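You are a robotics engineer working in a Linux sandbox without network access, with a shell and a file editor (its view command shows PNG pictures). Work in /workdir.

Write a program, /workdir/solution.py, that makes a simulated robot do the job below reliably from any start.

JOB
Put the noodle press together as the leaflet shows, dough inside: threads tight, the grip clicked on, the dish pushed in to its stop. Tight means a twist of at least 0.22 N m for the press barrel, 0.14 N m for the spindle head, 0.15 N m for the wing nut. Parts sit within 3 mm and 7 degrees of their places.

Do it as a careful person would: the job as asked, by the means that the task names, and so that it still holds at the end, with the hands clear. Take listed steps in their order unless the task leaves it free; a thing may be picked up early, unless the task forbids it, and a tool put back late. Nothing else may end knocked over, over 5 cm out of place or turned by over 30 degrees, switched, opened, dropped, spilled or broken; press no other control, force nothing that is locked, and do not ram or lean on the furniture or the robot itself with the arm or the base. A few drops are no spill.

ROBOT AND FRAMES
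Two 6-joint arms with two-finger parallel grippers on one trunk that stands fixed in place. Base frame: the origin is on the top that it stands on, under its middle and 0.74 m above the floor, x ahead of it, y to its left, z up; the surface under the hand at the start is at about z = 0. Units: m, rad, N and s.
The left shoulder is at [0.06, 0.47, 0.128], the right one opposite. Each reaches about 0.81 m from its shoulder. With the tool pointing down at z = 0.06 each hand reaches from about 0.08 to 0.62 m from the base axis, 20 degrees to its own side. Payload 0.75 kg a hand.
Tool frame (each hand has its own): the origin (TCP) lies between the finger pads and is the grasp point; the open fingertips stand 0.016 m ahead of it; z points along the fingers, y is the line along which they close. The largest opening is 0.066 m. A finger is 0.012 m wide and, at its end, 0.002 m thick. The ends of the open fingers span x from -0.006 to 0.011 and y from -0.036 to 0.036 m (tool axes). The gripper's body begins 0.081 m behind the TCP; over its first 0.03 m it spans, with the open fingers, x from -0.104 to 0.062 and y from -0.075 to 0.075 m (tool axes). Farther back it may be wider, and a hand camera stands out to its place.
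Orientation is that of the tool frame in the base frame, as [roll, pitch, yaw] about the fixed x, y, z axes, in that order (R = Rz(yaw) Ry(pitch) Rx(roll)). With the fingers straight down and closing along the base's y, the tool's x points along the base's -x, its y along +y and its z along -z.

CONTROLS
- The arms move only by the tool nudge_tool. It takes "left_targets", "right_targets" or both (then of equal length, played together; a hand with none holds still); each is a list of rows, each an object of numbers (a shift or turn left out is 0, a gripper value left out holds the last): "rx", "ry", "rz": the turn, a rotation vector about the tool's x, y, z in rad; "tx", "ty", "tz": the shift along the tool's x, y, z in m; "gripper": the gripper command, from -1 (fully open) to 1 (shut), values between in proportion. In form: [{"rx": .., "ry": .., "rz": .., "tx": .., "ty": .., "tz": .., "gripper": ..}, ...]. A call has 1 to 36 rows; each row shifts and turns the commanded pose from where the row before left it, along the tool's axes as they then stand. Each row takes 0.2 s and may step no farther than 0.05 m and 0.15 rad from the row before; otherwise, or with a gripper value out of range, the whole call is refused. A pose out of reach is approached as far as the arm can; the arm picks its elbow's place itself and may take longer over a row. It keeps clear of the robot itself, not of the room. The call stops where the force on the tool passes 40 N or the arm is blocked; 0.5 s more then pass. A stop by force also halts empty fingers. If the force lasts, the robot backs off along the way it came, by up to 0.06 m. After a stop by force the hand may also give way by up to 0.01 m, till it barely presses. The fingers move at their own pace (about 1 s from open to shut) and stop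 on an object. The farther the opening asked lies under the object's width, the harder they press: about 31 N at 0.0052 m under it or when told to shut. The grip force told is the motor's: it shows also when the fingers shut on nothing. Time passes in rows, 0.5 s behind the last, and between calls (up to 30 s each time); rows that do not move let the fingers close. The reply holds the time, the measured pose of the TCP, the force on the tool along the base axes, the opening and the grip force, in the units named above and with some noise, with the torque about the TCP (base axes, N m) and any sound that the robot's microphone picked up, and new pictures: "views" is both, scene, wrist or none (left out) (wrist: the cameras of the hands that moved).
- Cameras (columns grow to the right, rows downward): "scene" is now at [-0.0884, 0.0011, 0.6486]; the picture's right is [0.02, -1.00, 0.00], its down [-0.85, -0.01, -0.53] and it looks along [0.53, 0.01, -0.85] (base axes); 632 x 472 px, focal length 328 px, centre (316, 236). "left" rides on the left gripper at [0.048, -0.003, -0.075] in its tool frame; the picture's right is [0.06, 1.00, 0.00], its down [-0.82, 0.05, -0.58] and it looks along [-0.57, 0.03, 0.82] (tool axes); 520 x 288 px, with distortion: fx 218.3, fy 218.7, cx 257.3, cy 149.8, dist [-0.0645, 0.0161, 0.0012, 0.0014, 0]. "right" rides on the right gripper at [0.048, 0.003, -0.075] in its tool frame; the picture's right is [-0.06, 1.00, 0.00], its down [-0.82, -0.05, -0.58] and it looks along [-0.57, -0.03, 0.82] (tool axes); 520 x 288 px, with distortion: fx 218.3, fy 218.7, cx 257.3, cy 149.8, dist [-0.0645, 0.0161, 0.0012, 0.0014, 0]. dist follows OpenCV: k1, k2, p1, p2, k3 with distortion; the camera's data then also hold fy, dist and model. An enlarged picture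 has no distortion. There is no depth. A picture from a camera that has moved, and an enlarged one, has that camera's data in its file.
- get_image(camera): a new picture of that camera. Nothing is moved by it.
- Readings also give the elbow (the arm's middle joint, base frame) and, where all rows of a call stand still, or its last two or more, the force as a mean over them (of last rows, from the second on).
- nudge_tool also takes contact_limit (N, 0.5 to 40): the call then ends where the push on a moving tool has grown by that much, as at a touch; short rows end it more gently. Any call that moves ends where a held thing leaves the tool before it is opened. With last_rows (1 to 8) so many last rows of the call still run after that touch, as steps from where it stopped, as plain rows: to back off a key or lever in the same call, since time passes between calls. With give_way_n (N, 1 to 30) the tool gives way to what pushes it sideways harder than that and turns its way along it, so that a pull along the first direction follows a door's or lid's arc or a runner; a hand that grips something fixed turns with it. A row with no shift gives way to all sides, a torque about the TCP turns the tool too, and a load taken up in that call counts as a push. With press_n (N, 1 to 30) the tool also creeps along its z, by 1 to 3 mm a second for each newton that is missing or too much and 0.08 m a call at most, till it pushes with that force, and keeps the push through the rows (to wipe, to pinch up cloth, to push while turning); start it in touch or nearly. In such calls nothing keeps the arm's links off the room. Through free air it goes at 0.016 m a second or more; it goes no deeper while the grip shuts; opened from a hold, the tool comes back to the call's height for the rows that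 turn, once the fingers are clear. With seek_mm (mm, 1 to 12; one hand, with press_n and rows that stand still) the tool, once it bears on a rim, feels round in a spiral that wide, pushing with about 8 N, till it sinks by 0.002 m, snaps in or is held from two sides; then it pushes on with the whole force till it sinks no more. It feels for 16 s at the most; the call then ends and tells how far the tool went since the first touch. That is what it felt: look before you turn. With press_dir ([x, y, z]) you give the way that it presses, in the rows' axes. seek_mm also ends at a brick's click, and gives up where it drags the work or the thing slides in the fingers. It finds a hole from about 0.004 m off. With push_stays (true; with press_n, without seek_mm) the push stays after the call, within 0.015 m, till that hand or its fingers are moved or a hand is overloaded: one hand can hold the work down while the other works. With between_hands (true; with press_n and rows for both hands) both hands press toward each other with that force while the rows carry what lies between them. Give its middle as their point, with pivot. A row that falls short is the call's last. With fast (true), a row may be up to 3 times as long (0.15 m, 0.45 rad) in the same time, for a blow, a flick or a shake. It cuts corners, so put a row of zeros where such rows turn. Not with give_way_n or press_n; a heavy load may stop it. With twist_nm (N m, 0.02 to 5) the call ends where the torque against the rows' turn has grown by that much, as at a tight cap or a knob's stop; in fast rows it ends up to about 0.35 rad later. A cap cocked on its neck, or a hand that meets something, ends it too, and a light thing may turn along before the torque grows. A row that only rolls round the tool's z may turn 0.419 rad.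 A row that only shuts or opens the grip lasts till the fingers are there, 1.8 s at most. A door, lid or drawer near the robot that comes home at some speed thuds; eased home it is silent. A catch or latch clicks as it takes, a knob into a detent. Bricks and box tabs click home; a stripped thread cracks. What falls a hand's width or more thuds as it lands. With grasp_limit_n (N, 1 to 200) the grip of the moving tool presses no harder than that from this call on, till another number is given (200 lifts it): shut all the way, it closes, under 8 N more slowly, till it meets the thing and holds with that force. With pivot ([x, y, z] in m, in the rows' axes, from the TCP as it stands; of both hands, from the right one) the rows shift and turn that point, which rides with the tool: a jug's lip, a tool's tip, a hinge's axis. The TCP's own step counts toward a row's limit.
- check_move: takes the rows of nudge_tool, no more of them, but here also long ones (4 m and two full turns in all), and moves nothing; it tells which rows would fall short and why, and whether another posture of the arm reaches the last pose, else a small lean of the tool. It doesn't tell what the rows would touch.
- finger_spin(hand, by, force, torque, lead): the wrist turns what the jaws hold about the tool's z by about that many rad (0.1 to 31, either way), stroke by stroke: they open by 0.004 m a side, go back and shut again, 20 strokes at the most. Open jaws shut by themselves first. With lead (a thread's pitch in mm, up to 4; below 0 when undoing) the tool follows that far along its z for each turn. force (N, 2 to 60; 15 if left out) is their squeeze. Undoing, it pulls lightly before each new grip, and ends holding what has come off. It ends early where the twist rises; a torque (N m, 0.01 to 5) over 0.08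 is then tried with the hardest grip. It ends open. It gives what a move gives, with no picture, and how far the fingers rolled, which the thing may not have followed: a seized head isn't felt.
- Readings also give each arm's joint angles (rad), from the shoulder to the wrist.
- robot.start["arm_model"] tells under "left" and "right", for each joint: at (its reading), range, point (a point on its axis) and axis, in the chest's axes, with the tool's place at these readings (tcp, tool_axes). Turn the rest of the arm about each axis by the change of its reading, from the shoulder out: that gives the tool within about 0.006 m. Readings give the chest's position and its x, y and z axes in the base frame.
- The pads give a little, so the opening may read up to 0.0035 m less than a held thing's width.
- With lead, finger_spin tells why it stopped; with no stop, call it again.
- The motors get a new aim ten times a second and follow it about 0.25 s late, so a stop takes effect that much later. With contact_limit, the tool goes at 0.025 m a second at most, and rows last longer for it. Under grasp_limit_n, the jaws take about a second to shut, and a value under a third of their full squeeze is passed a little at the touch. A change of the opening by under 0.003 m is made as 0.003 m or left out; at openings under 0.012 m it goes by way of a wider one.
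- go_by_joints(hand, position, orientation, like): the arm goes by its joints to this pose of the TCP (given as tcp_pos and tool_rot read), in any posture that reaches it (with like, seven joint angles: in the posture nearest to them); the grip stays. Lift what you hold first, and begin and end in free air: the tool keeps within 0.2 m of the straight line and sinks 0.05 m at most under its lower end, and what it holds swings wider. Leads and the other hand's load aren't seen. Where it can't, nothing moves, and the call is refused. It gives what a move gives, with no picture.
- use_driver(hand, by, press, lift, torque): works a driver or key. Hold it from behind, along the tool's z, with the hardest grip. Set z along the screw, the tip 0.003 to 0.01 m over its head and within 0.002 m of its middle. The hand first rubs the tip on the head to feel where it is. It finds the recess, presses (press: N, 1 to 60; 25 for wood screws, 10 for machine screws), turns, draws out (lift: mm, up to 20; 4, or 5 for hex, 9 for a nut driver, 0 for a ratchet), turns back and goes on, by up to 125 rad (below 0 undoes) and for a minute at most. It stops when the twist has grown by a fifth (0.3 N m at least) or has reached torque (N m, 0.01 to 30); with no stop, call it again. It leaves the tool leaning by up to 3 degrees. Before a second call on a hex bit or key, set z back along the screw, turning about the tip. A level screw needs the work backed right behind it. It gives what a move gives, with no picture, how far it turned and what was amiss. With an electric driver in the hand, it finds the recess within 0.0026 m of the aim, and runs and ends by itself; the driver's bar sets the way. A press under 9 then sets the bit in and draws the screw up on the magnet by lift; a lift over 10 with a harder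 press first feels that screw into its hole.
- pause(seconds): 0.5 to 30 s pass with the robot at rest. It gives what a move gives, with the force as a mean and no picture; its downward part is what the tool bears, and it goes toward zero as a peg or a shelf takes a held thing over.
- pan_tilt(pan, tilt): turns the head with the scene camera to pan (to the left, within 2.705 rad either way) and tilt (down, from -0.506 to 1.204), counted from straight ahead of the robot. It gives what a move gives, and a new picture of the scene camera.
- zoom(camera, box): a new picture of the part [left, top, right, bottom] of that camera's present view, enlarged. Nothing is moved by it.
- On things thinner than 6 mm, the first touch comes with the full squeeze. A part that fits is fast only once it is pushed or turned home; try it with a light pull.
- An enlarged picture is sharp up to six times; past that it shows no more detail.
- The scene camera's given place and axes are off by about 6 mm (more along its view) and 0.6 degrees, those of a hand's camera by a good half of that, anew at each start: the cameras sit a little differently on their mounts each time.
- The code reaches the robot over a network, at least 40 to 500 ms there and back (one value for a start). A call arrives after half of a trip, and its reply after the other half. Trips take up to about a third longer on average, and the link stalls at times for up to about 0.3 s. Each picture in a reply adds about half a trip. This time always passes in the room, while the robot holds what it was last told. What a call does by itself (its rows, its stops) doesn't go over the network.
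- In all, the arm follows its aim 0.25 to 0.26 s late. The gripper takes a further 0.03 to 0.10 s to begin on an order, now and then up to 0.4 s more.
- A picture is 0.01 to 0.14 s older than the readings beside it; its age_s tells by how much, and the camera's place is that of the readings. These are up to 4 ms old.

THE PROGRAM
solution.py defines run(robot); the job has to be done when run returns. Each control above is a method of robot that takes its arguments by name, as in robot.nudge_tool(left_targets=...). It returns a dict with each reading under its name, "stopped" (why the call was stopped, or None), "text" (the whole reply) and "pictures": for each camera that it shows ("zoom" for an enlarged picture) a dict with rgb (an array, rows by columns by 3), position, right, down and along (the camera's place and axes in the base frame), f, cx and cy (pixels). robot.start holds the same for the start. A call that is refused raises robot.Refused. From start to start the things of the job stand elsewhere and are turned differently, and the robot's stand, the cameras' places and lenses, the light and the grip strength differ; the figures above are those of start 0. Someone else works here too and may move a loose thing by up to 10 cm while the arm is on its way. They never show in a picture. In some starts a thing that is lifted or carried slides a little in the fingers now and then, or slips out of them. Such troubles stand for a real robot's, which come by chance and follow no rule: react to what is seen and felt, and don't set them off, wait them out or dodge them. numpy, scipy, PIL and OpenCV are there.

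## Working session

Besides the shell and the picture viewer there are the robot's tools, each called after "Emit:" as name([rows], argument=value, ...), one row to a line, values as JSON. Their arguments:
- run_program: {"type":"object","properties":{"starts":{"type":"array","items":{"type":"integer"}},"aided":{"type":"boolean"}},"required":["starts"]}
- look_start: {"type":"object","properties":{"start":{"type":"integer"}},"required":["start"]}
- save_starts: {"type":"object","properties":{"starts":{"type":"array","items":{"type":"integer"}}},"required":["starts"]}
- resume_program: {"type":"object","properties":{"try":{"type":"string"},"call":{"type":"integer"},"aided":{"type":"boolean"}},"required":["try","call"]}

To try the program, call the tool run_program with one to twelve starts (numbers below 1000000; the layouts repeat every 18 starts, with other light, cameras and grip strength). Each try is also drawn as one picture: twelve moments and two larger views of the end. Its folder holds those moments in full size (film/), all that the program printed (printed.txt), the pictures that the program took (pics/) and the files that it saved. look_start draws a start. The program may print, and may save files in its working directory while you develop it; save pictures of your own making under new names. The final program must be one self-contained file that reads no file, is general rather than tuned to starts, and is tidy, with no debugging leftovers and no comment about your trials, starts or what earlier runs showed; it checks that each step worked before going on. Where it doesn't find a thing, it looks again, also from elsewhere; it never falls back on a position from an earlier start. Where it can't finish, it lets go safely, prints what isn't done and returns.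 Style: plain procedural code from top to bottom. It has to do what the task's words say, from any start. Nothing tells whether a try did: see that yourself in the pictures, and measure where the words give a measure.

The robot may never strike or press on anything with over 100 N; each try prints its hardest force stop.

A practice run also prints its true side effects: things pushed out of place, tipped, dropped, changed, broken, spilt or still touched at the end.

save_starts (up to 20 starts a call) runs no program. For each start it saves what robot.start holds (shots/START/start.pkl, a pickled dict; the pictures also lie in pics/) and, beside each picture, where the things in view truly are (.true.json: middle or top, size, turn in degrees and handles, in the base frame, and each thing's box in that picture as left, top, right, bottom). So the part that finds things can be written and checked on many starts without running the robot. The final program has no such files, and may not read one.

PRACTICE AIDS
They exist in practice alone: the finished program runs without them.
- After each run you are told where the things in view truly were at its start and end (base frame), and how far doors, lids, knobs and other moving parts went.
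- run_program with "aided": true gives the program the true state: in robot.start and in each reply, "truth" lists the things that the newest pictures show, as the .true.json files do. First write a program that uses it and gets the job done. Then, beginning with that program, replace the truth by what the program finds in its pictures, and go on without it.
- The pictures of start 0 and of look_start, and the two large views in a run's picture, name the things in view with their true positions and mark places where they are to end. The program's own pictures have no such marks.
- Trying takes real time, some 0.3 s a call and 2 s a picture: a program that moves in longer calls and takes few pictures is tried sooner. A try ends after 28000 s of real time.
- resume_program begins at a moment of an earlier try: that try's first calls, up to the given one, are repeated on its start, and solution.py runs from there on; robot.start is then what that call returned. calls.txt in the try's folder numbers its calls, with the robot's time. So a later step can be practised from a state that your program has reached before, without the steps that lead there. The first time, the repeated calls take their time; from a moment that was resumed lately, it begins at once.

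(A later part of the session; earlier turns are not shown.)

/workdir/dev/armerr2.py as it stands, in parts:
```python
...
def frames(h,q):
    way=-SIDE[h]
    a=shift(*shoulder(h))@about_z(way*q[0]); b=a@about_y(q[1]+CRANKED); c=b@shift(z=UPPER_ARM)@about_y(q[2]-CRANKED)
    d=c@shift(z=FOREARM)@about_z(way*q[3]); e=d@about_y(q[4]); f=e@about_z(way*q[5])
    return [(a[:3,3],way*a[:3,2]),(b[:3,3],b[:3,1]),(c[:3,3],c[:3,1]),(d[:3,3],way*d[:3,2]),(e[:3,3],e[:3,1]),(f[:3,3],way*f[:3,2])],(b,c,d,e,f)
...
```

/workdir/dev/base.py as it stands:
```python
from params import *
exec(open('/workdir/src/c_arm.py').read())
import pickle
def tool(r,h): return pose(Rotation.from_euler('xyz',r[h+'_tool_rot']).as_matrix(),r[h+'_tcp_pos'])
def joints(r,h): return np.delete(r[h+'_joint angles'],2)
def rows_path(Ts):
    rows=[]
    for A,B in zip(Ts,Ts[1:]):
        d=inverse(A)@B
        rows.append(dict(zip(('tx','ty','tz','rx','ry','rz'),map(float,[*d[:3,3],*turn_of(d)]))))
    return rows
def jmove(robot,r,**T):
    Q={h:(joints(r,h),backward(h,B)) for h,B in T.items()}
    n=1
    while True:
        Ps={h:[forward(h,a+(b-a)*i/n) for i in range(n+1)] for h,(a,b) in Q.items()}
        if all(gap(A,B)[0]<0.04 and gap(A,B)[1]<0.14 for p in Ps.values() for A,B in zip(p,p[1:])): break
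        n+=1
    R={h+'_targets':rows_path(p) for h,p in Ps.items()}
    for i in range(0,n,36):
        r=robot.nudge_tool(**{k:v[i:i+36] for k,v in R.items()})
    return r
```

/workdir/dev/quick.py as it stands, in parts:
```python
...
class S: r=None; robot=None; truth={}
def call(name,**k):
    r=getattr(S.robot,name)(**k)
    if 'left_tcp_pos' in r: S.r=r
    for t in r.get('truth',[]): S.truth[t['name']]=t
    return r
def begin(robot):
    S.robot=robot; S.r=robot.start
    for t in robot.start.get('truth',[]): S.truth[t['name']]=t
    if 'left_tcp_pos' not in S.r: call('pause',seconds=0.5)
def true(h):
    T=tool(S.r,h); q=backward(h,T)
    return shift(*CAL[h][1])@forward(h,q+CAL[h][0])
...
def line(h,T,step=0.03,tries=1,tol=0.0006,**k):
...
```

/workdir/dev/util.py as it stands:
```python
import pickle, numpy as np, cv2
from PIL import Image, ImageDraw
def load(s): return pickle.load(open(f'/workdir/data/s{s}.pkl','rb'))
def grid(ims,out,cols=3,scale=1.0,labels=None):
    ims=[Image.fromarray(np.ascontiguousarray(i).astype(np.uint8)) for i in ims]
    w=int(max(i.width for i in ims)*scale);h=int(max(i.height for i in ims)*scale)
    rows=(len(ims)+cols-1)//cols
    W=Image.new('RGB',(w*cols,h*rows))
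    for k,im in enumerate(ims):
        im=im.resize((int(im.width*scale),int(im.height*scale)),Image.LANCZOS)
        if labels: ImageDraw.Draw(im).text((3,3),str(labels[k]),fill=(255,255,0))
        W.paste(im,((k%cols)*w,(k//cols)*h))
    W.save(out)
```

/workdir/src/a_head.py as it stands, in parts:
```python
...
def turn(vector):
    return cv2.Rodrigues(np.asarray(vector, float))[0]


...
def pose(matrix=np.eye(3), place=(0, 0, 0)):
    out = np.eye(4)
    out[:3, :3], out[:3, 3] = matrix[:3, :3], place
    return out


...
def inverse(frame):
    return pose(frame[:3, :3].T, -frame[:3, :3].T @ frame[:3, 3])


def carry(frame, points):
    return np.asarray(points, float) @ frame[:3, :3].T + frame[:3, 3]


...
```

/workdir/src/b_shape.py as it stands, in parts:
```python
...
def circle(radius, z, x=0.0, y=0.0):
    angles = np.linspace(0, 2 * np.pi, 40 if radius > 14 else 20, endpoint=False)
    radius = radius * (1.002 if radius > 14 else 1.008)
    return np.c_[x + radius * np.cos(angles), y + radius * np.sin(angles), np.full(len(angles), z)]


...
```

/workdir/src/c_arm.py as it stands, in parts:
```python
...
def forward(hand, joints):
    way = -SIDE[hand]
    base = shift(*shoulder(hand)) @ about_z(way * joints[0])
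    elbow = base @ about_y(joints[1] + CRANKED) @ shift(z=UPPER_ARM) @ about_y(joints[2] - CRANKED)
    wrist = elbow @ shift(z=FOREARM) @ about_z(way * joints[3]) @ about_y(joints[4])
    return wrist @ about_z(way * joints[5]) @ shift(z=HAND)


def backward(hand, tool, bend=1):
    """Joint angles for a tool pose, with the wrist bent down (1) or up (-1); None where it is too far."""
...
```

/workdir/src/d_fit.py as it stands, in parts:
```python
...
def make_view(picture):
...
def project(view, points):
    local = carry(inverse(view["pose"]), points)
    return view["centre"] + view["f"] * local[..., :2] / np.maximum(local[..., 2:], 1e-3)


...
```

Emit:
run_program(starts=[0], aided=true)

```text
start 0: the program ran to its end; ended at 47 s after 43 calls; force stops 0; side effects: none; picture: runs/008_start0/film.png
truly, at the start (base frame, m): noodle press stand middle [0.419, -0.041, 0.028], turned -96.0 degrees; noodle die middle [0.396, 0.175, 0.013], turned 13.0 degrees; dough roll middle [0.338, 0.42, 0.027], turned 34.0 degrees; crank middle [0.376, -0.182, 0.025], turned -9.0 degrees; noodle dish middle [0.542, -0.417, 0.01], turned 153.0 degrees; press barrel middle [0.342, 0.291, 0.046], turned 86.0 degrees; spindle head middle [0.434, 0.331, 0.037], turned 147.0 degrees; wing nut middle [0.574, -0.302, 0.009], turned -91.0 degrees; crank grip middle [0.23, -0.18, 0.015], turned 140.0 degrees; beige prep board middle [0.402, 0.286, 0.004], turned -94.0 degrees; blue prep board middle [0.339, -0.323, 0.008], turned -86.0 degrees; noodle press leaflet middle [0.639, -0.028, 0.133], turned -90.0 degrees
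truly, at the end (base frame, m): noodle press stand middle [0.226, -0.031, 0.028], turned -98.0 degrees; noodle die middle [0.396, 0.175, 0.013], turned 13.0 degrees; dough roll middle [0.338, 0.42, 0.027], turned 34.0 degrees; crank middle [0.376, -0.182, 0.025], turned -9.0 degrees; noodle dish middle [0.542, -0.417, 0.01], turned 153.0 degrees; press barrel middle [0.342, 0.291, 0.046], turned 86.0 degrees; spindle head middle [0.434, 0.331, 0.037], turned 147.0 degrees; wing nut middle [0.574, -0.302, 0.009], turned -91.0 degrees; crank grip middle [0.23, -0.18, 0.015], turned 140.0 degrees; blue prep board middle [0.339, -0.323, 0.008], turned -86.0 degrees; beige prep board middle [0.402, 0.286, 0.004], turned -94.0 degrees; napkin middle [0.393, 0.553, 0.019], its own corners [[0.388, 0.567, 0.001], [0.329, 0.482, 0.001], [0.484, 0.516, 0.001], [0.448, 0.68, -0.017]], 23% lying open
[ 0.1645801   0.1847217  -0.96891242]
above t28 [440.4 -44.3  84.3] z [ 9.  10.2] F [3.1, 3.4, -1.3] M [0.1, -0.09, 0.14] w 0.0659 0.1
at t30 [441.4 -42.4  64.4] z [ 9.5 10.8] F [6.2, 7.7, 8.1] M [0.03, 0.36, -0.06] w 0.0659 0.1
empty t32 [441.4 -42.4  64.4] z [ 9.5 10.8] F [6.3, 7.5, 7.0] M [0.01, 0.35, -0.06] w 0.0659 0.0
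shut t33 [440.9 -41.8  64.6] z [ 9.6 11. ] F [6.9, 6.9, 7.6] M [-0.01, 0.39, 0.02] w 0.0492 30.5
lift t35 [436.2 -48.7  64.8] z [7.8 8.9] F [-7.1, -10.4, -9.3] M [0.25, 0.15, 0.0] w 0.0488 30.7
t: 34.9
left_tcp_pos: [0.249, 0.4005, 0.2449]
left_tool_rot: [-3.13, 0.009, -3.128]
left_ft_force: [0.0, -1.3, -2.5]
left_wrist_torque: [0.01, -0.05, 0.13]
left_width: 0.0659
left_finger_force: 0.0
left_joint angles: [0.344, -0.529, 0.0, 2.007, 0.009, 1.651, 0.358]
left_elbow: [-0.0342, 0.5039, 0.417]
right_tcp_pos: [0.4386, -0.0463, 0.0609]
right_tool_rot: [-3.054, 0.187, -2.25]
right_ft_force: [-7.1, -10.4, -9.3]
right_wrist_torque: [0.25, 0.15, 0.0]
right_width: 0.0488
right_finger_force: 30.7
right_joint angles: [0.871, 0.695, 0.0, 1.093, -0.091, 1.169, 0.014]
right_elbow: [0.2129, -0.288, 0.3209]
right joints allow a turn about the tool's z of: [2.967, -2.967]
chest position: [0.0, 0.0001, 0.1282]
chest axes: [[1.0, 0.0, -0.0001], [0.0, 1.0, 0.0], [0.0001, 0.0, 1.0]]
head pan, tilt: [0.0, 1.052]
lifted t36 [436.1 -48.8  64.8] z [7.7 8.8] F [-7.5, -8.5, -9.5] M [0.27, -0.09, -0.07] w 0.0488 30.3
stand [0.414, -0.047, 0.028] -98.0 0 [0.0, 0.056]
moved t40 [247.8 -38.   70.3] z [10.   8.5] F [7.6, 16.7, -14.6] M [-0.18, -0.02, 0.01] w 0.0488 30.1
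stand [0.228, -0.035, 0.031] -98.0 2 [0.0, 0.062]
down t41 [246.3 -33.8  67.8] z [10.1 10.2] F [6.9, 6.3, -5.9] M [-0.26, 0.23, 0.08] w 0.0488 30.8
stand [0.226, -0.031, 0.028] -98.0 0 [0.0, 0.056]
```

```bash
cd /workdir/dev; cat > /tmp/l.py <<'E'
import sys; sys.path.insert(0,'/workdir/dev')
from util import *
D=pickle.load(open('/workdir/runs/008_start0/data2.pkl','rb'))
g=lambda a:np.sqrt(a/255.)*255
grid([g(d[1]['rgb']) for d in D]+[g(d[2]['rgb']) for d in D],'/tmp/a.png',4,0.75)
E
python3 /tmp/l.py
```

```text
(no output)
```

View /tmp/a.png

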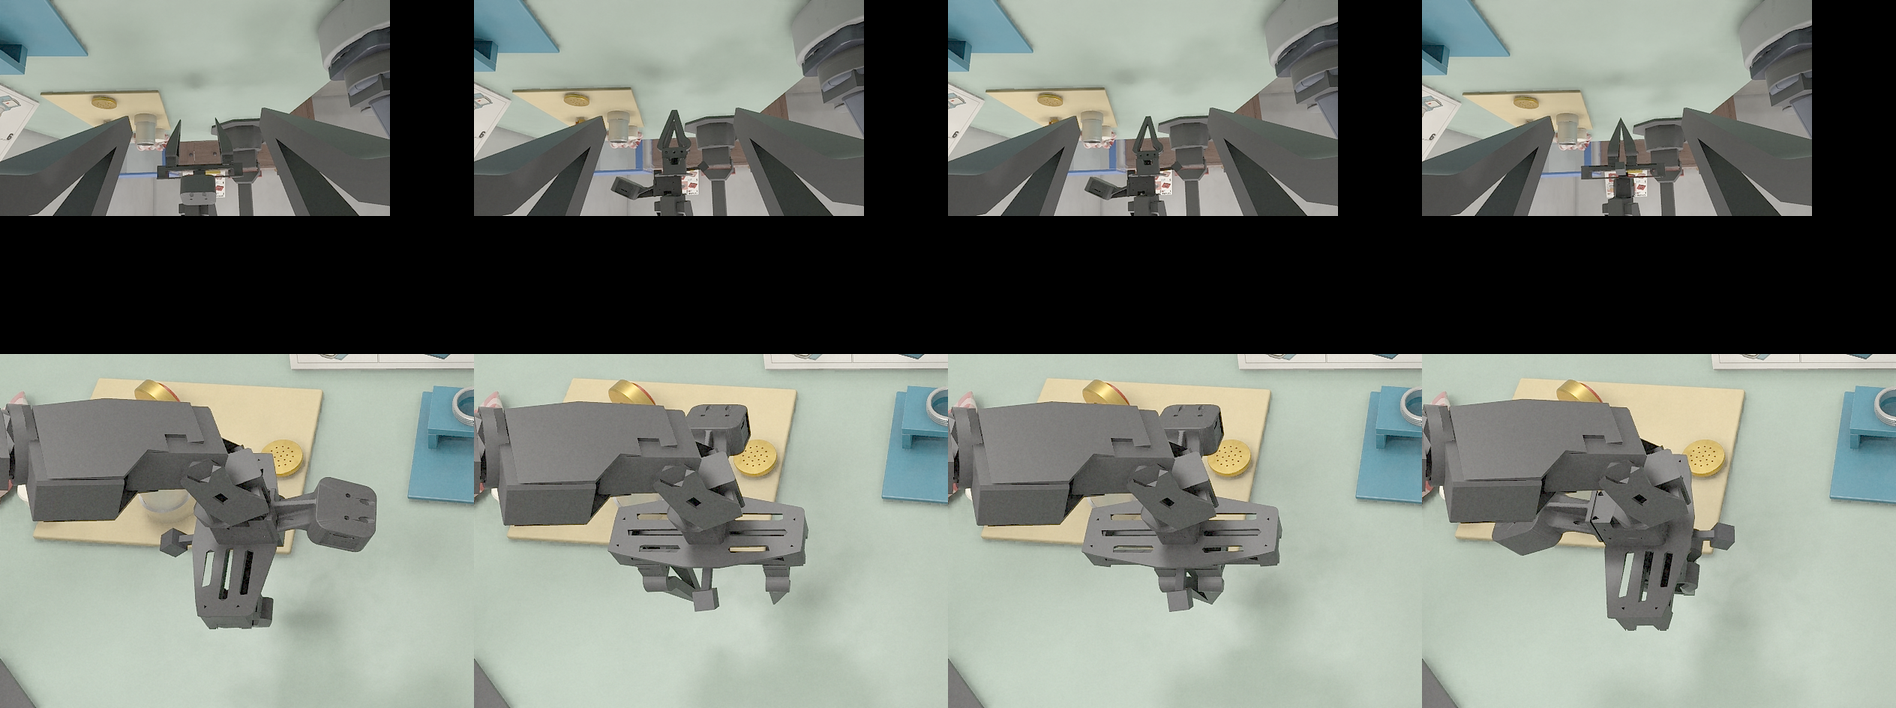

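```bash
cd /workdir/dev; cat > /tmp/l.py <<'E'
import sys; sys.path.insert(0,'/workdir/dev')
from quick import *
from util import *
D=pickle.load(open('/workdir/runs/008_start0/data2.pkl','rb'))
ims=[]
for (r,p,_),ax in zip(D,(1,0,0,1)):
    S.r=r; v=make_view(p); Tr=true('right'); N=inverse(tool(r,'right'))@v['pose']
    v['pose']=Tr@pose(turn(np.array([.3,.6,0])*DEG)@N[:3,:3],N[:3,3]+np.array([2.1,-.4,.4])*MM)
    a,z=np.meshgrid(np.arange(-130,100,1/3),np.arange(-180,30,1/3)); X=np.zeros(a.shape+(3,)); X[...,ax]=a*MM; X[...,2]=z*MM
    px=project(v,carry(true('left'),X)).astype(np.float32)
    im=cv2.remap((np.sqrt(v['rgb']/255.)*255).astype(np.uint8),px,None,cv2.INTER_CUBIC)
    for k in range(-120,100,20): cv2.line(im,((k+130)*3,0),((k+130)*3,629),(255,0,0) if k==0 else (255,255,0),1); cv2.putText(im,str(k),((k+130)*3,620),0,.4,(0,0,0))
    for k in range(-180,30,20): cv2.line(im,(0,(k+180)*3),(690,(k+180)*3),(255,0,0) if k==0 else (255,255,0),1); cv2.putText(im,str(k),(0,(k+180)*3),0,.4,(0,0,0))
    ims.append(im)
grid([ims[0],ims[1],ims[3]],'/tmp/a.png',3,0.9)
E
python3 /tmp/l.py
```

```text
(no output)
```

View /tmp/a.png

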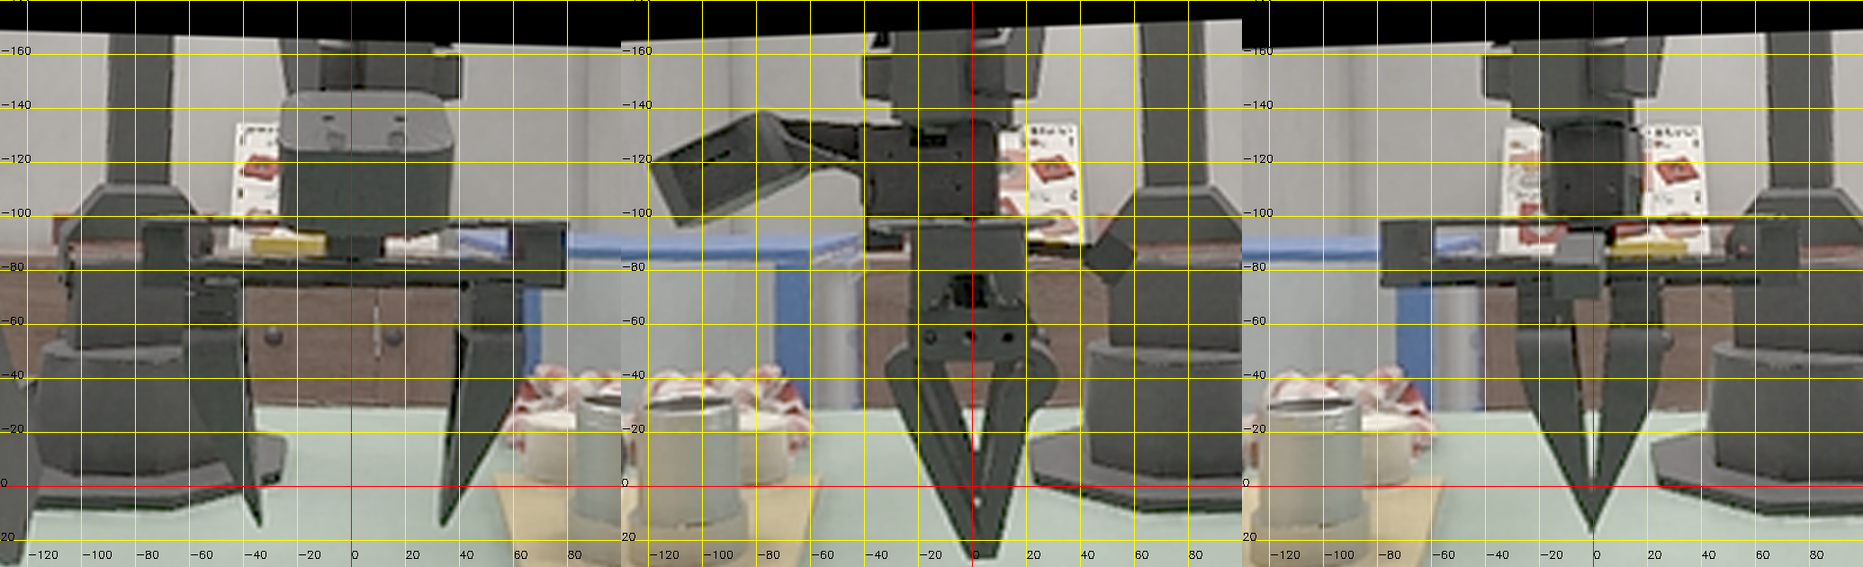

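```bash
cd /workdir
cat > solution.py <<'E'
import sys; sys.path.insert(0,'/workdir/dev')
from quick import *
def run(robot):
    begin(robot)
    rng=np.random.default_rng(0)
    C={h:tool(S.r,h) for h in SIDE}; out=[]
    def go(Q,n=1):
        R={}
        for h in SIDE:
            q0=backward(h,C[h]); Ts=[forward(h,q0+(Q[h]-q0)*i/n) for i in range(n+1)]; C[h]=Ts[-1]; R[h+'_targets']=rows_path(Ts)
        r=call('nudge_tool',**R); out.append(({k:v for k,v in r.items() if k not in('pictures','text','truth')},dict(Q),'move'))
    def wait(s):
        r=call('pause',seconds=s); out.append(({k:v for k,v in r.items() if k not in('pictures','text','truth')},out[-1][1],'pause'))
    Q={'left':backward('left',pose(DOWN,[0.22,0.02,0.15])),'right':backward('right',pose(DOWN,[0.3,-0.35,0.15]))}
    go(Q,14); wait(0.5); wait(2)
    for rep in range(2):
      for sg in (1,-1,-1,1):
        for i in range(8):
            Q={h:Q[h]+sg*0.004*np.array([1,1,-1,1,1,1])*(1 if rep==0 else np.array([.5,1,-1,.5,.5,.5])) for h in SIDE}; go(Q)
            if i==7: wait(2)
    for i in range(40):
        Q={h:Q[h]+rng.normal(size=6)*rng.choice([0.003,0.01,0.02]) for h in SIDE}; go(Q,2)
        if i%4==0: wait(1)
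    pickle.dump(out,open('data.pkl','wb'))
    print(S.r['text'])
E
```

```text
(no output)
```

Emit:
run_program(starts=[0,27])

```text
start 0: the program ran to its end; ended at 133 s after 125 calls; force stops 0; side effects: none; picture: runs/009_start0/film.png
truly, at the start (base frame, m): noodle press stand middle [0.419, -0.041, 0.028], turned -96.0 degrees; noodle die middle [0.396, 0.175, 0.013], turned 13.0 degrees; dough roll middle [0.338, 0.42, 0.027], turned 34.0 degrees; crank middle [0.376, -0.182, 0.025], turned -9.0 degrees; noodle dish middle [0.542, -0.417, 0.01], turned 153.0 degrees; press barrel middle [0.342, 0.291, 0.046], turned 86.0 degrees; spindle head middle [0.434, 0.331, 0.037], turned 147.0 degrees; wing nut middle [0.574, -0.302, 0.009], turned -91.0 degrees; crank grip middle [0.23, -0.18, 0.015], turned 140.0 degrees; beige prep board middle [0.402, 0.286, 0.004], turned -94.0 degrees; blue prep board middle [0.339, -0.323, 0.008], turned -86.0 degrees; noodle press leaflet middle [0.639, -0.028, 0.133], turned -90.0 degrees
truly, at the end (base frame, m): noodle press stand middle [0.419, -0.041, 0.028], turned -96.0 degrees; noodle die middle [0.396, 0.175, 0.013], turned 13.0 degrees; dough roll middle [0.338, 0.42, 0.027], turned 34.0 degrees; crank middle [0.376, -0.182, 0.025], turned -9.0 degrees; noodle dish middle [0.542, -0.417, 0.01], turned 153.0 degrees; press barrel middle [0.342, 0.291, 0.046], turned 86.0 degrees; spindle head middle [0.434, 0.331, 0.037], turned 147.0 degrees; wing nut middle [0.574, -0.302, 0.009], turned -91.0 degrees; crank grip middle [0.23, -0.18, 0.015], turned 140.0 degrees; blue prep board middle [0.339, -0.323, 0.008], turned -86.0 degrees; beige prep board middle [0.402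, 0.286, 0.004], turned -94.0 degrees
t: 132.8
left_tcp_pos: [0.1747, -0.0568, 0.1715]
left_tool_rot: [-2.838, 0.047, 3.133]
left_ft_force: [0.2, 3.2, -4.3]
left_wrist_torque: [0.04, -0.07, -0.14]
left_width: 0.0659
left_finger_force: 0.0
left_joint angles: [1.347, 0.429, 0.0, 1.187, 0.026, 1.218, 1.325]
left_elbow: [0.1001, 0.295, 0.3759]
right_tcp_pos: [0.2998, -0.3381, 0.155]
right_tool_rot: [-3.138, 0.03, -3.072]
right_ft_force: [7.4, 2.8, 1.8]
right_wrist_torque: [-0.1, 0.11, 0.06]
right_width: 0.0659
right_finger_force: 0.1
right_joint angles: [0.515, -0.265, 0.0, 2.1, -0.016, 1.281, 0.449]
right_elbow: [0.0419, -0.4799, 0.4331]
left joints allow a turn about the tool's z of: [4.363, -1.745]
right joints allow a turn about the tool's z of: [2.618, -3.491]
chest position: [0.0, 0.0001, 0.1282]
chest axes: [[1.0, 0.0, 0.0], [0.0, 1.0, 0.0], [0.0, 0.0, 1.0]]
head pan, tilt: [0.016, 1.018]

start 27: the program ran to its end; ended at 186 s after 125 calls; force stops 0; side effects: none; picture: runs/009_start27/film.png
truly, at the start (base frame, m): noodle press stand middle [0.348, -0.025, 0.028], turned -90.0 degrees; noodle die middle [0.321, 0.083, 0.005], turned -90.0 degrees; dough roll middle [0.332, 0.363, 0.027], turned -136.0 degrees; crank middle [0.261, -0.123, 0.017], turned -172.0 degrees; noodle dish middle [0.402, -0.428, 0.018], turned -40.0 degrees; press barrel middle [0.288, 0.26, 0.046], turned 90.0 degrees; spindle head middle [0.387, 0.239, 0.037], turned 61.0 degrees; wing nut middle [0.195, -0.189, 0.009], turned 130.0 degrees; crank grip middle [0.366, -0.104, 0.011], turned -99.0 degrees; beige prep board middle [0.348, 0.26, 0.004], turned -90.0 degrees; blue prep board middle [0.359, -0.311, 0.008], turned -89.0 degrees; noodle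 press leaflet middle [0.593, -0.025, 0.133], turned -90.0 degrees
truly, at the end (base frame, m): noodle press stand middle [0.348, -0.025, 0.028], turned -90.0 degrees; noodle die middle [0.321, 0.083, 0.005], turned -90.0 degrees; dough roll middle [0.332, 0.363, 0.027], turned -136.0 degrees; crank middle [0.261, -0.123, 0.017], turned -172.0 degrees; noodle dish middle [0.402, -0.428, 0.018], turned -40.0 degrees; press barrel middle [0.288, 0.26, 0.046], turned 90.0 degrees; spindle head middle [0.387, 0.239, 0.037], turned 61.0 degrees; wing nut middle [0.195, -0.189, 0.009], turned 130.0 degrees; crank grip middle [0.366, -0.104, 0.011], turned -99.0 degrees; blue prep board middle [0.359, -0.311, 0.008], turned -89.0 degrees; beige prep board middle [0.348, 0.26, 0.004], turned -90.0 degrees; noodle press leaflet middle [0.593, -0.025, 0.133], turned -90.0 degrees
t: 185.5
left_tcp_pos: [0.1728, -0.0558, 0.17]
left_tool_rot: [-2.841, 0.046, 3.133]
left_ft_force: [0.3, -0.2, -3.9]
left_wrist_torque: [0.18, -0.02, -0.05]
left_width: 0.0661
left_finger_force: 0.2
left_joint angles: [1.351, 0.428, 0.0, 1.196, 0.028, 1.215, 1.328]
left_elbow: [0.099, 0.2962, 0.376]
right_tcp_pos: [0.3001, -0.3383, 0.1563]
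right_tool_rot: [-3.138, 0.03, -3.075]
right_ft_force: [7.0, 4.0, 1.6]
right_wrist_torque: [-0.12, 0.03, -0.07]
right_width: 0.0661
right_finger_force: 0.0
right_joint angles: [0.513, -0.264, 0.0, 2.096, -0.016, 1.286, 0.45]
right_elbow: [0.042, -0.4799, 0.433]
left joints allow a turn about the tool's z of: [4.363, -1.571]
right joints allow a turn about the tool's z of: [2.618, -3.491]
chest position: [-0.0001, -0.0, 0.128]
chest axes: [[1.0, 0.0, 0.0], [0.0, 1.0, 0.0], [0.0, 0.0, 1.0]]
head pan, tilt: [-0.01, 1.018]
```

```bash
cd /workdir/dev; cat > /tmp/l.py <<'E'
import sys; sys.path.insert(0,'/workdir/dev')
from armerr2 import *
import matplotlib; matplotlib.use('Agg'); import matplotlib.pyplot as plt
fig,ax=plt.subplots(6,4,figsize=(20,13))
D=pickle.load(open('/workdir/runs/009_start0/data.pkl','rb'))
print([d[0]['t'] for d in D[:20]])
for c,h in enumerate(SIDE):
    q=np.array([backward(h,tool(d[0],h)) for d in D]); Q=np.array([d[1][h] for d in D]); tau=[]
    for d,qq in zip(D,q):
        a,_=frames(h,qq); p=np.array(d[0][h+'_tcp_pos'])
        tau.append([np.cross(w,p-o)@d[0][h+'_ft_force']+w@d[0][h+'_wrist_torque'] for o,w in a])
    tau=np.array(tau); pz=np.array([d[2]=='pause' for d in D])
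    for j in range(6):
        ax[j,2*c].plot((Q-q)[:,j]*1e3,'.-'); ax[j,2*c].plot(np.r_[0,np.diff(Q[:,j])].clip(-.01,.01)*300,'r-',lw=.5);ax[j,2*c].plot(np.flatnonzero(pz),(Q-q)[pz,j]*1e3,'g.'); ax[j,2*c].grid()
        ax[j,2*c+1].plot((Q-q)[:,j]*1e3,tau[:,j],'.'); ax[j,2*c+1].grid()
plt.tight_layout(); plt.savefig('/tmp/a.png',dpi=80)
E
python3 /tmp/l.py
```

```text
Traceback (most recent call last):
  File "/tmp/l.py", line 3, in <module>
    import matplotlib; matplotlib.use('Agg'); import matplotlib.pyplot as plt
    ^^^^^^^^^^^^^^^^^
ModuleNotFoundError: No module named 'matplotlib'
```

View /tmp/a.png

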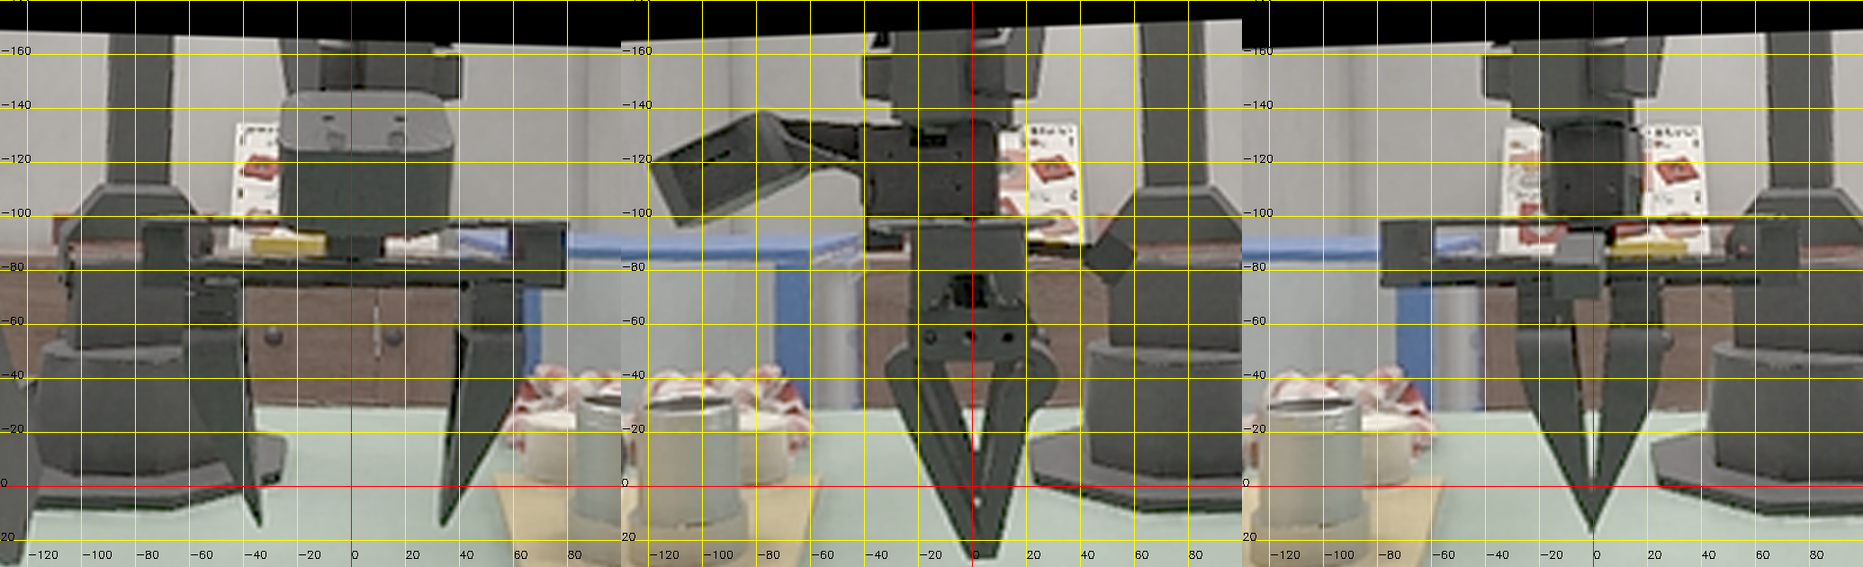

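```bash
cd /workdir/dev; cat >> util.py <<'E'
def plot(series,w=460,h=190,title=''):
    im=np.full((h,w,3),255,np.uint8); X=np.concatenate([s[0] for s in series]); Y=np.concatenate([s[1] for s in series])
    x0,x1,y0,y1=X.min(),X.max()+1e-9,Y.min(),Y.max()+1e-9
    f=lambda x,y:(int(45+(x-x0)/(x1-x0)*(w-55)),int(h-16-(y-y0)/(y1-y0)*(h-26)))
    for y in np.linspace(y0,y1,5): cv2.line(im,f(x0,y),f(x1,y),(220,220,220)); cv2.putText(im,'%.3g'%y,(0,f(x0,y)[1]),0,.35,(0,0,0))
    for x in np.linspace(x0,x1,5): cv2.line(im,f(x,y0),f(x,y1),(220,220,220)); cv2.putText(im,'%.3g'%x,(f(x,y0)[0]-22,h-3),0,.35,(0,0,0))
    for x,y,c,ln in series:
        p=[f(a,b) for a,b in zip(x,y)]
        if ln: cv2.polylines(im,[np.array(p)],False,c)
        if ln!=2:
            for u in p: cv2.circle(im,u,2,c,-1)
    cv2.putText(im,title,(50,12),0,.4,(0,0,0)); return im
E
cat > /tmp/l.py <<'E'
import sys; sys.path.insert(0,'/workdir/dev')
from armerr2 import *
from util import *
D=pickle.load(open('/workdir/runs/009_start0/data.pkl','rb'))
print([d[0]['t'] for d in D[:20]]); ims={}
for c,h in enumerate(SIDE):
    q=np.array([backward(h,tool(d[0],h)) for d in D]); Q=np.array([d[1][h] for d in D]); tau=[]
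    for d,qq in zip(D,q):
        a,_=frames(h,qq); p=np.array(d[0][h+'_tcp_pos'])
        tau.append([np.cross(w,p-o)@d[0][h+'_ft_force']+w@d[0][h+'_wrist_torque'] for o,w in a])
    tau=np.array(tau); pz=np.array([d[2]=='pause' for d in D]); n=np.arange(len(D)); L=(Q-q)*1e3
    for j in range(6):
        ims[j,2*c]=plot([(n,L[:,j],(0,0,255),1),(n,L[:,j].mean()+np.r_[0,np.diff(Q[:,j])].clip(-.01,.01)*300,(255,0,0),2),(n[pz],L[pz,j],(0,200,0),0)],title=f'{h} {j}')
        ims[j,2*c+1]=plot([(L[:,j],tau[:,j],(0,0,255),0)])
grid([ims[k] for k in sorted(ims)],'/tmp/a.png',4)
E
python3 /tmp/l.py
```

```text
[3.4, 4.5, 7.0, 7.8, 8.6, 9.4, 10.2, 10.9, 11.7, 12.5, 13.2, 15.8, 16.7, 17.4, 18.2, 19.0, 19.7, 20.5, 21.3, 22.1]
```

View /tmp/a.png

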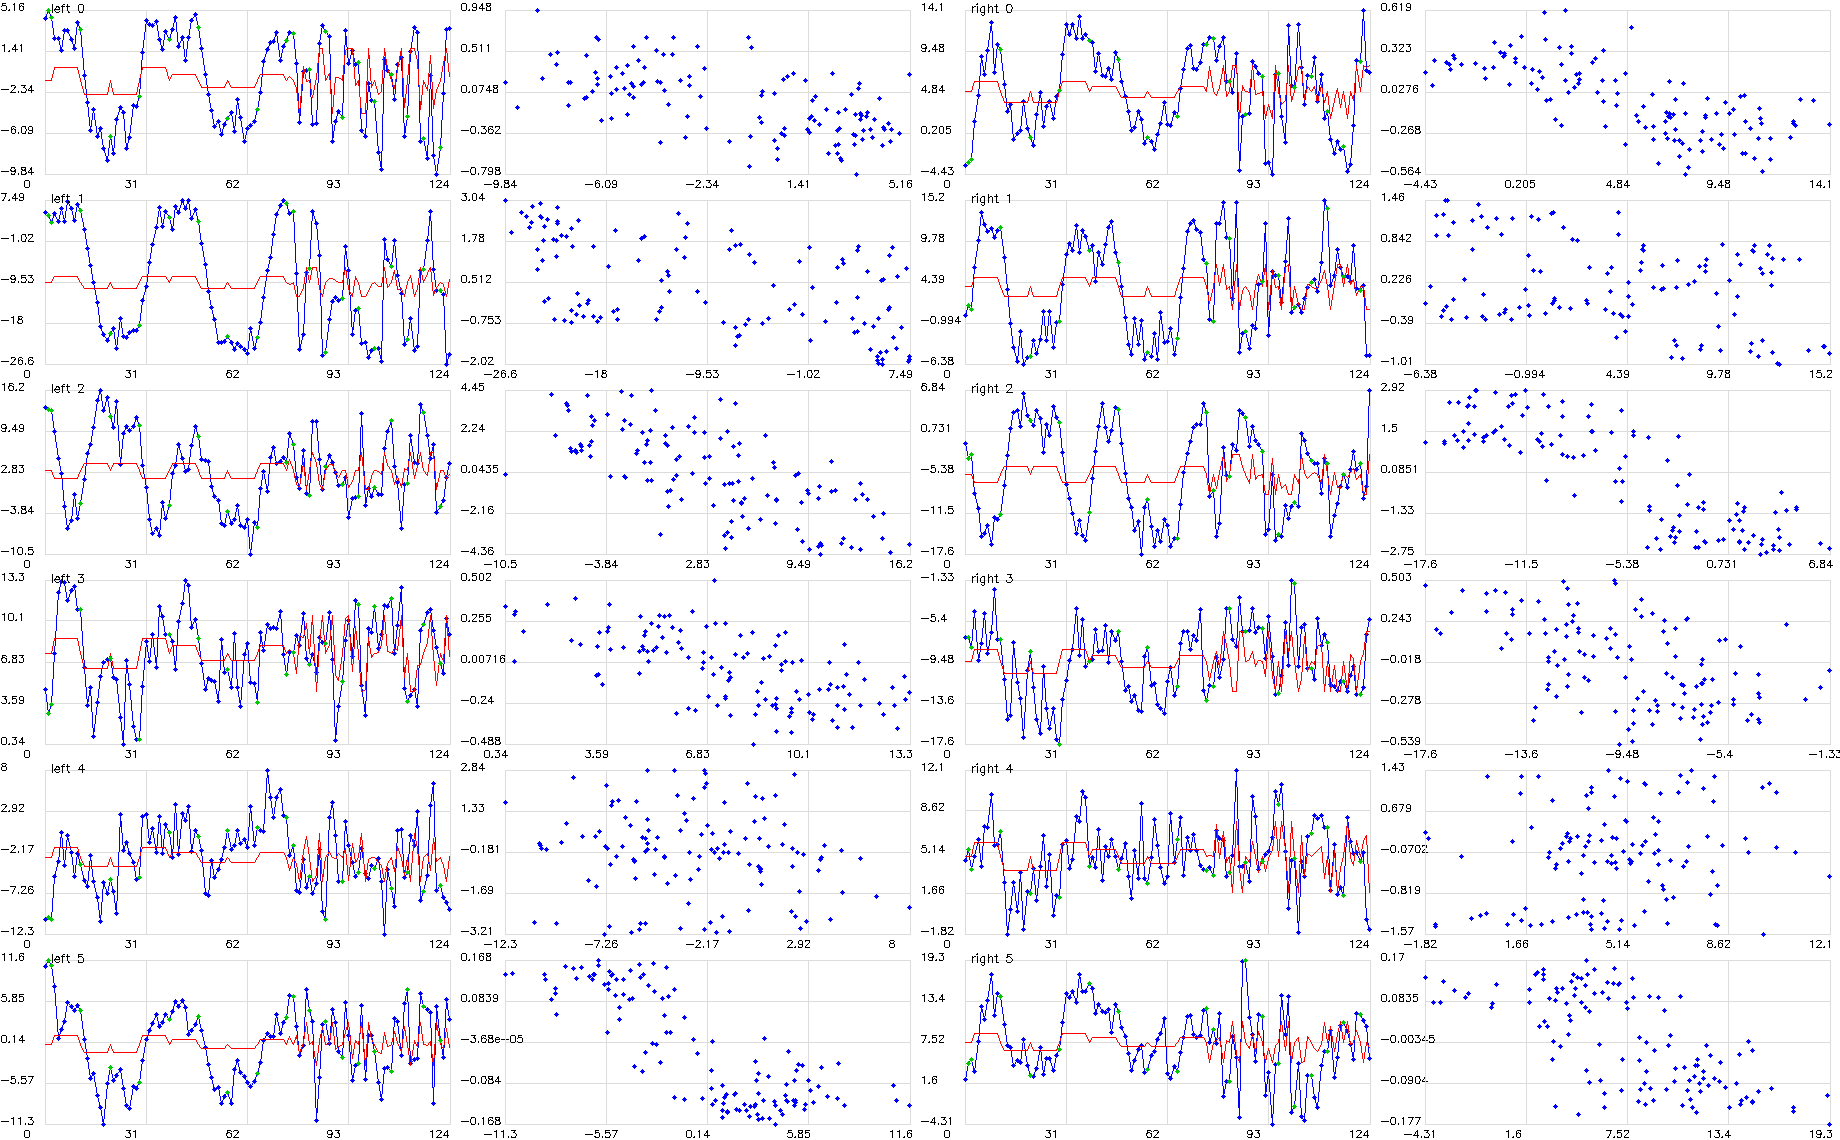

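```bash
cd /workdir/dev; cat > /tmp/l.py <<'E'
import sys; sys.path.insert(0,'/workdir/dev')
from armerr2 import *
np.set_printoptions(suppress=True,linewidth=200)
D=pickle.load(open('/workdir/runs/009_start0/data.pkl','rb'));D2=pickle.load(open('/workdir/runs/009_start27/data.pkl','rb'))
h='left'
q=np.array([backward(h,tool(d[0],h)) for d in D]); Q=np.array([d[1][h] for d in D]); J=np.array([joints(d[0],h) for d in D]); J2=np.array([joints(d[0],h) for d in D2])
for i in list(range(1,48)): print(D[i][2][0],((Q[i]-Q[i-1])*1e3).round(0),((J[i]-J[i-1])*1e3).round(0),((J2[i]-J2[i-1])*1e3).round(0),((np.array(D[i][0][h+'_tcp_pos'])-D[i-1][0][h+'_tcp_pos'])*1e3).round(1))
print(np.array([(forward(h,j)[:3,3]-d[0][h+'_tcp_pos'])*1e3 for j,d in zip(J,D)]).std(0),(q-J).std(0)*1e3)
E
python3 /tmp/l.py
```

```text
p [0. 0. 0. 0. 0. 0.] [0. 0. 0. 0. 0. 2.] [0. 0. 0. 0. 0. 0.] [ 0.   0.  -0.4]
p [0. 0. 0. 0. 0. 0.] [0. 2. 2. 0. 0. 0.] [ 0.  2. -2.  0.  0.  2.] [-0.2  0.  -0.7]
m [ 4.  4. -4.  4.  4.  4.] [ 5.  2.  0.  0. -2.  7.] [ 3.  0. -1.  0. -2.  3.] [-2.5 -1.4 -0.8]
m [ 4.  4. -4.  4.  4.  4.] [ 4.  5.  0.  0.  2. 11.] [ 0.  0.  0.  7. -3.  0.] [-1.8 -0.2 -2.9]
m [ 4.  4. -4.  4.  4.  4.] [5. 0. 0. 3. 0. 3.] [5. 5. 0. 3. 3. 6.] [-2.8 -1.3 -0.1]
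m [ 4.  4. -4.  4.  4.  4.] [2. 9. 0. 3. 9. 2.] [  4.   9. -11.   6.   9.   3.] [-2.3  1.1 -3.6]
m [ 4.  4. -4.  4.  4.  4.] [ 5.  0. -2.  7.  0.  2.] [ 5.  0.  0.  0. -2.  4.] [-2.8 -1.   0.2]
m [ 4.  4. -4.  4.  4.  4.] [ 4.  5. -5.  4.  7.  3.] [ 4.  5. -3.  5.  7.  3.] [-2.8 -1.  -1. ]
m [ 4.  4. -4.  4.  4.  4.] [ 7.  5. -5.  2.  3.  5.] [ 7.  7. -9.  2.  7.  5.] [-2.7 -1.5 -0.7]
m [ 4.  4. -4.  4.  4.  4.] [ 0.  2. -2.  5.  4.  4.] [ 1.  3. -3.  5.  2.  6.] [-1.9 -0.4 -0.3]
p [0. 0. 0. 0. 0. 0.] [ 1.  0. -1.  2.  0.  0.] [ 0.  0. -2.  2.  0.  0.] [-0.2 -0.4  0.2]
m [-4. -4.  4. -4. -4. -4.] [ 0.  0.  0.  0. -2.  0.] [ 0.  0.  0.  0. -4.  0.] [-0.1 -0.4  0. ]
m [-4. -4.  4. -4. -4. -4.] [-1.  0.  0.  0. -4. -2.] [ 0.  0.  0. -6. -5.  0.] [ 1.1 -0.4  0. ]
m [-4. -4.  4. -4. -4. -4.] [-2.  0.  1. -7. -7.  0.] [ 0.  0.  3. -7. -5.  0.] [ 2.  -0.4 -0.5]
m [-4. -4.  4. -4. -4. -4.] [-5.  0.  0.  0.  0. -5.] [-5.  0.  0.  0.  0. -6.] [ 2.7  1.  -0.2]
m [-4. -4.  4. -4. -4. -4.] [-2.  0.  0. -7. -1.  0.] [-3.  0.  4. -5. -2. -1.] [2.1 0.2 0. ]
m [-4. -4.  4. -4. -4. -4.] [-5.  0.  6. -7. -4. -2.] [-6. -1.  8. -3. -7. -4.] [ 3.2  1.4 -1.1]
m [-4. -4.  4. -4. -4. -4.] [-2. -2.  5. -4. -7. -2.] [-5. -2.  0. -4.  0. -5.] [ 2.   0.6 -1.1]
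m [-4. -4.  4. -4. -4. -4.] [ -4.  -2.   0.  -3.  -1. -10.] [-3. -2.  0. -3.  0. -5.] [2.1 0.7 0.8]
p [0. 0. 0. 0. 0. 0.] [-1. -1.  3. -2. -2. -4.] [ 0. -2.  2. -2.  0.  0.] [ 0.9  0.7 -0.3]
m [-4. -4.  4. -4. -4. -4.] [-2. -6.  9. -3. -4.  0.] [ -6.  -7.  12.   0. -16.  -4.] [1.3 1.4 0.8]
m [-4. -4.  4. -4. -4. -4.] [-9. -1.  0. -2. -3. -7.] [-1. -1.  0. -5. -1. -2.] [4.  1.1 0. ]
m [-4. -4.  4. -4. -4. -4.] [ -5.  -7.  10.   0. -12.  -3.] [-6. -6.  6. -2. -2. -5.] [2.4 1.1 0.6]
m [-4. -4.  4. -4. -4. -4.] [-4. -2.  0. -4. -2. -2.] [-1. -3.  1. -9. -4. -7.] [2.  0.6 0.4]
m [-4. -4.  4. -4. -4. -4.] [  0.  -4.   2. -10.  -4.  -2.] [-6. -2.  4. -1. -1. -3.] [2.4 0.6 1.1]
m [-4. -4.  4. -4. -4. -4.] [-5. -5.  5. -2. -3. -3.] [-6. -5.  2. -2. -2. -7.] [2.4 1.6 1. ]
m [-4. -4.  4. -4. -4. -4.] [-7. -3.  4. -2. -2. -5.] [-2. -4.  3. -2. -4. -2.] [3.1 1.5 1.1]
m [-4. -4.  4. -4. -4. -4.] [-3. -6.  3. -1. -3. -5.] [ -2.  -8.  11. -12. -10.  -2.] [2.2 1.2 1.2]
p [0. 0. 0. 0. 0. 0.] [-2. -1.  2.  0.  0.  0.] [-2. -2.  1.  0.  0.  0.] [0.3 0.4 0.1]
m [ 4.  4. -4.  4.  4.  4.] [ 0.  0.  0. -2. -2.  0.] [0. 0. 0. 3. 0. 0.] [ 0.1 -0.1 -0.2]
m [ 4.  4. -4.  4.  4.  4.] [2. 0. 2. 0. 2. 0.] [0. 0. 0. 0. 5. 0.] [-0.8  0.4 -0.4]
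m [ 4.  4. -4.  4.  4.  4.] [3. 0. 0. 7. 8. 3.] [ 4. -2.  0.  2.  0.  2.] [-3.6  0.5  0. ]
m [ 4.  4. -4.  4.  4.  4.] [6. 0. 0. 2. 2. 5.] [ 2.  0. -5.  9.  9.  2.] [-2.2 -0.8  0.4]
m [ 4.  4. -4.  4.  4.  4.] [ 3.  0. -5.  7.  7.  2.] [ 3.  2. -3.  7.  3.  2.] [-2.9 -0.8  1.2]
m [ 4.  4. -4.  4.  4.  4.] [ 5.  1. -6.  0.  0.  5.] [3. 0. 0. 2. 0. 3.] [-2.1 -1.6  1. ]
m [ 4.  4. -4.  4.  4.  4.] [ 5.  7. -8.  3.  9.  4.] [ 6.  3. -4.  3.  6.  3.] [-2.9 -1.7 -1.1]
m [ 4.  4. -4.  4.  4.  4.] [2. 2. 0. 5. 0. 1.] [ 3.  9. -9.  5.  8.  6.] [-2. -1.  0.]
p [0. 0. 0. 0. 0. 0.] [ 2.  0. -2.  2.  0.  0.] [ 2.  2. -1.  0.  0.  0.] [-0.2 -0.4  0.1]
m [2. 4. 4. 2. 2. 2.] [0. 5. 0. 2. 5. 2.] [ 2.  0.  0.  4. -1.  1.] [-1.2  0.2 -2.8]
m [2. 4. 4. 2. 2. 2.] [ 2.  2.  0.  3. -3.  0.] [0. 3. 0. 2. 3. 2.] [-1.1 -0.7 -0.4]
m [2. 4. 4. 2. 2. 2.] [3. 5. 0. 0. 8. 4.] [5. 9. 1. 0. 4. 4.] [-2.3  1.  -2.7]
m [2. 4. 4. 2. 2. 2.] [ 2.  0.  7.  0. -3.  0.] [0. 2. 0. 0. 3. 1.] [-0.9  0.5 -2.5]
m [2. 4. 4. 2. 2. 2.] [3. 7. 7. 0. 3. 3.] [ 3.  2.  9.  1. -3.  2.] [-2.5  1.2 -4.5]
m [2. 4. 4. 2. 2. 2.] [ 2.  2.  3.  2. -1.  7.] [ 4.  5.  2.  2.  5. 11.] [-0.7  0.7 -2.1]
m [2. 4. 4. 2. 2. 2.] [0. 7. 0. 5. 8. 0.] [ 0.  2.  7.  2. -2.  0.] [-1.7  1.  -3.6]
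m [2. 4. 4. 2. 2. 2.] [2. 4. 0. 2. 0. 2.] [0. 7. 2. 8. 7. 0.] [-0.9 -0.2 -1.3]
p [0. 0. 0. 0. 0. 0.] [0. 1. 2. 2. 0. 0.] [0. 0. 0. 0. 0. 0.] [-1.   0.2 -1.6]
[0.32264307 0.2229056  0.36447971] [0.66580215 0.8638495  1.29828681 0.89699325 1.15923873 0.91627519]
```

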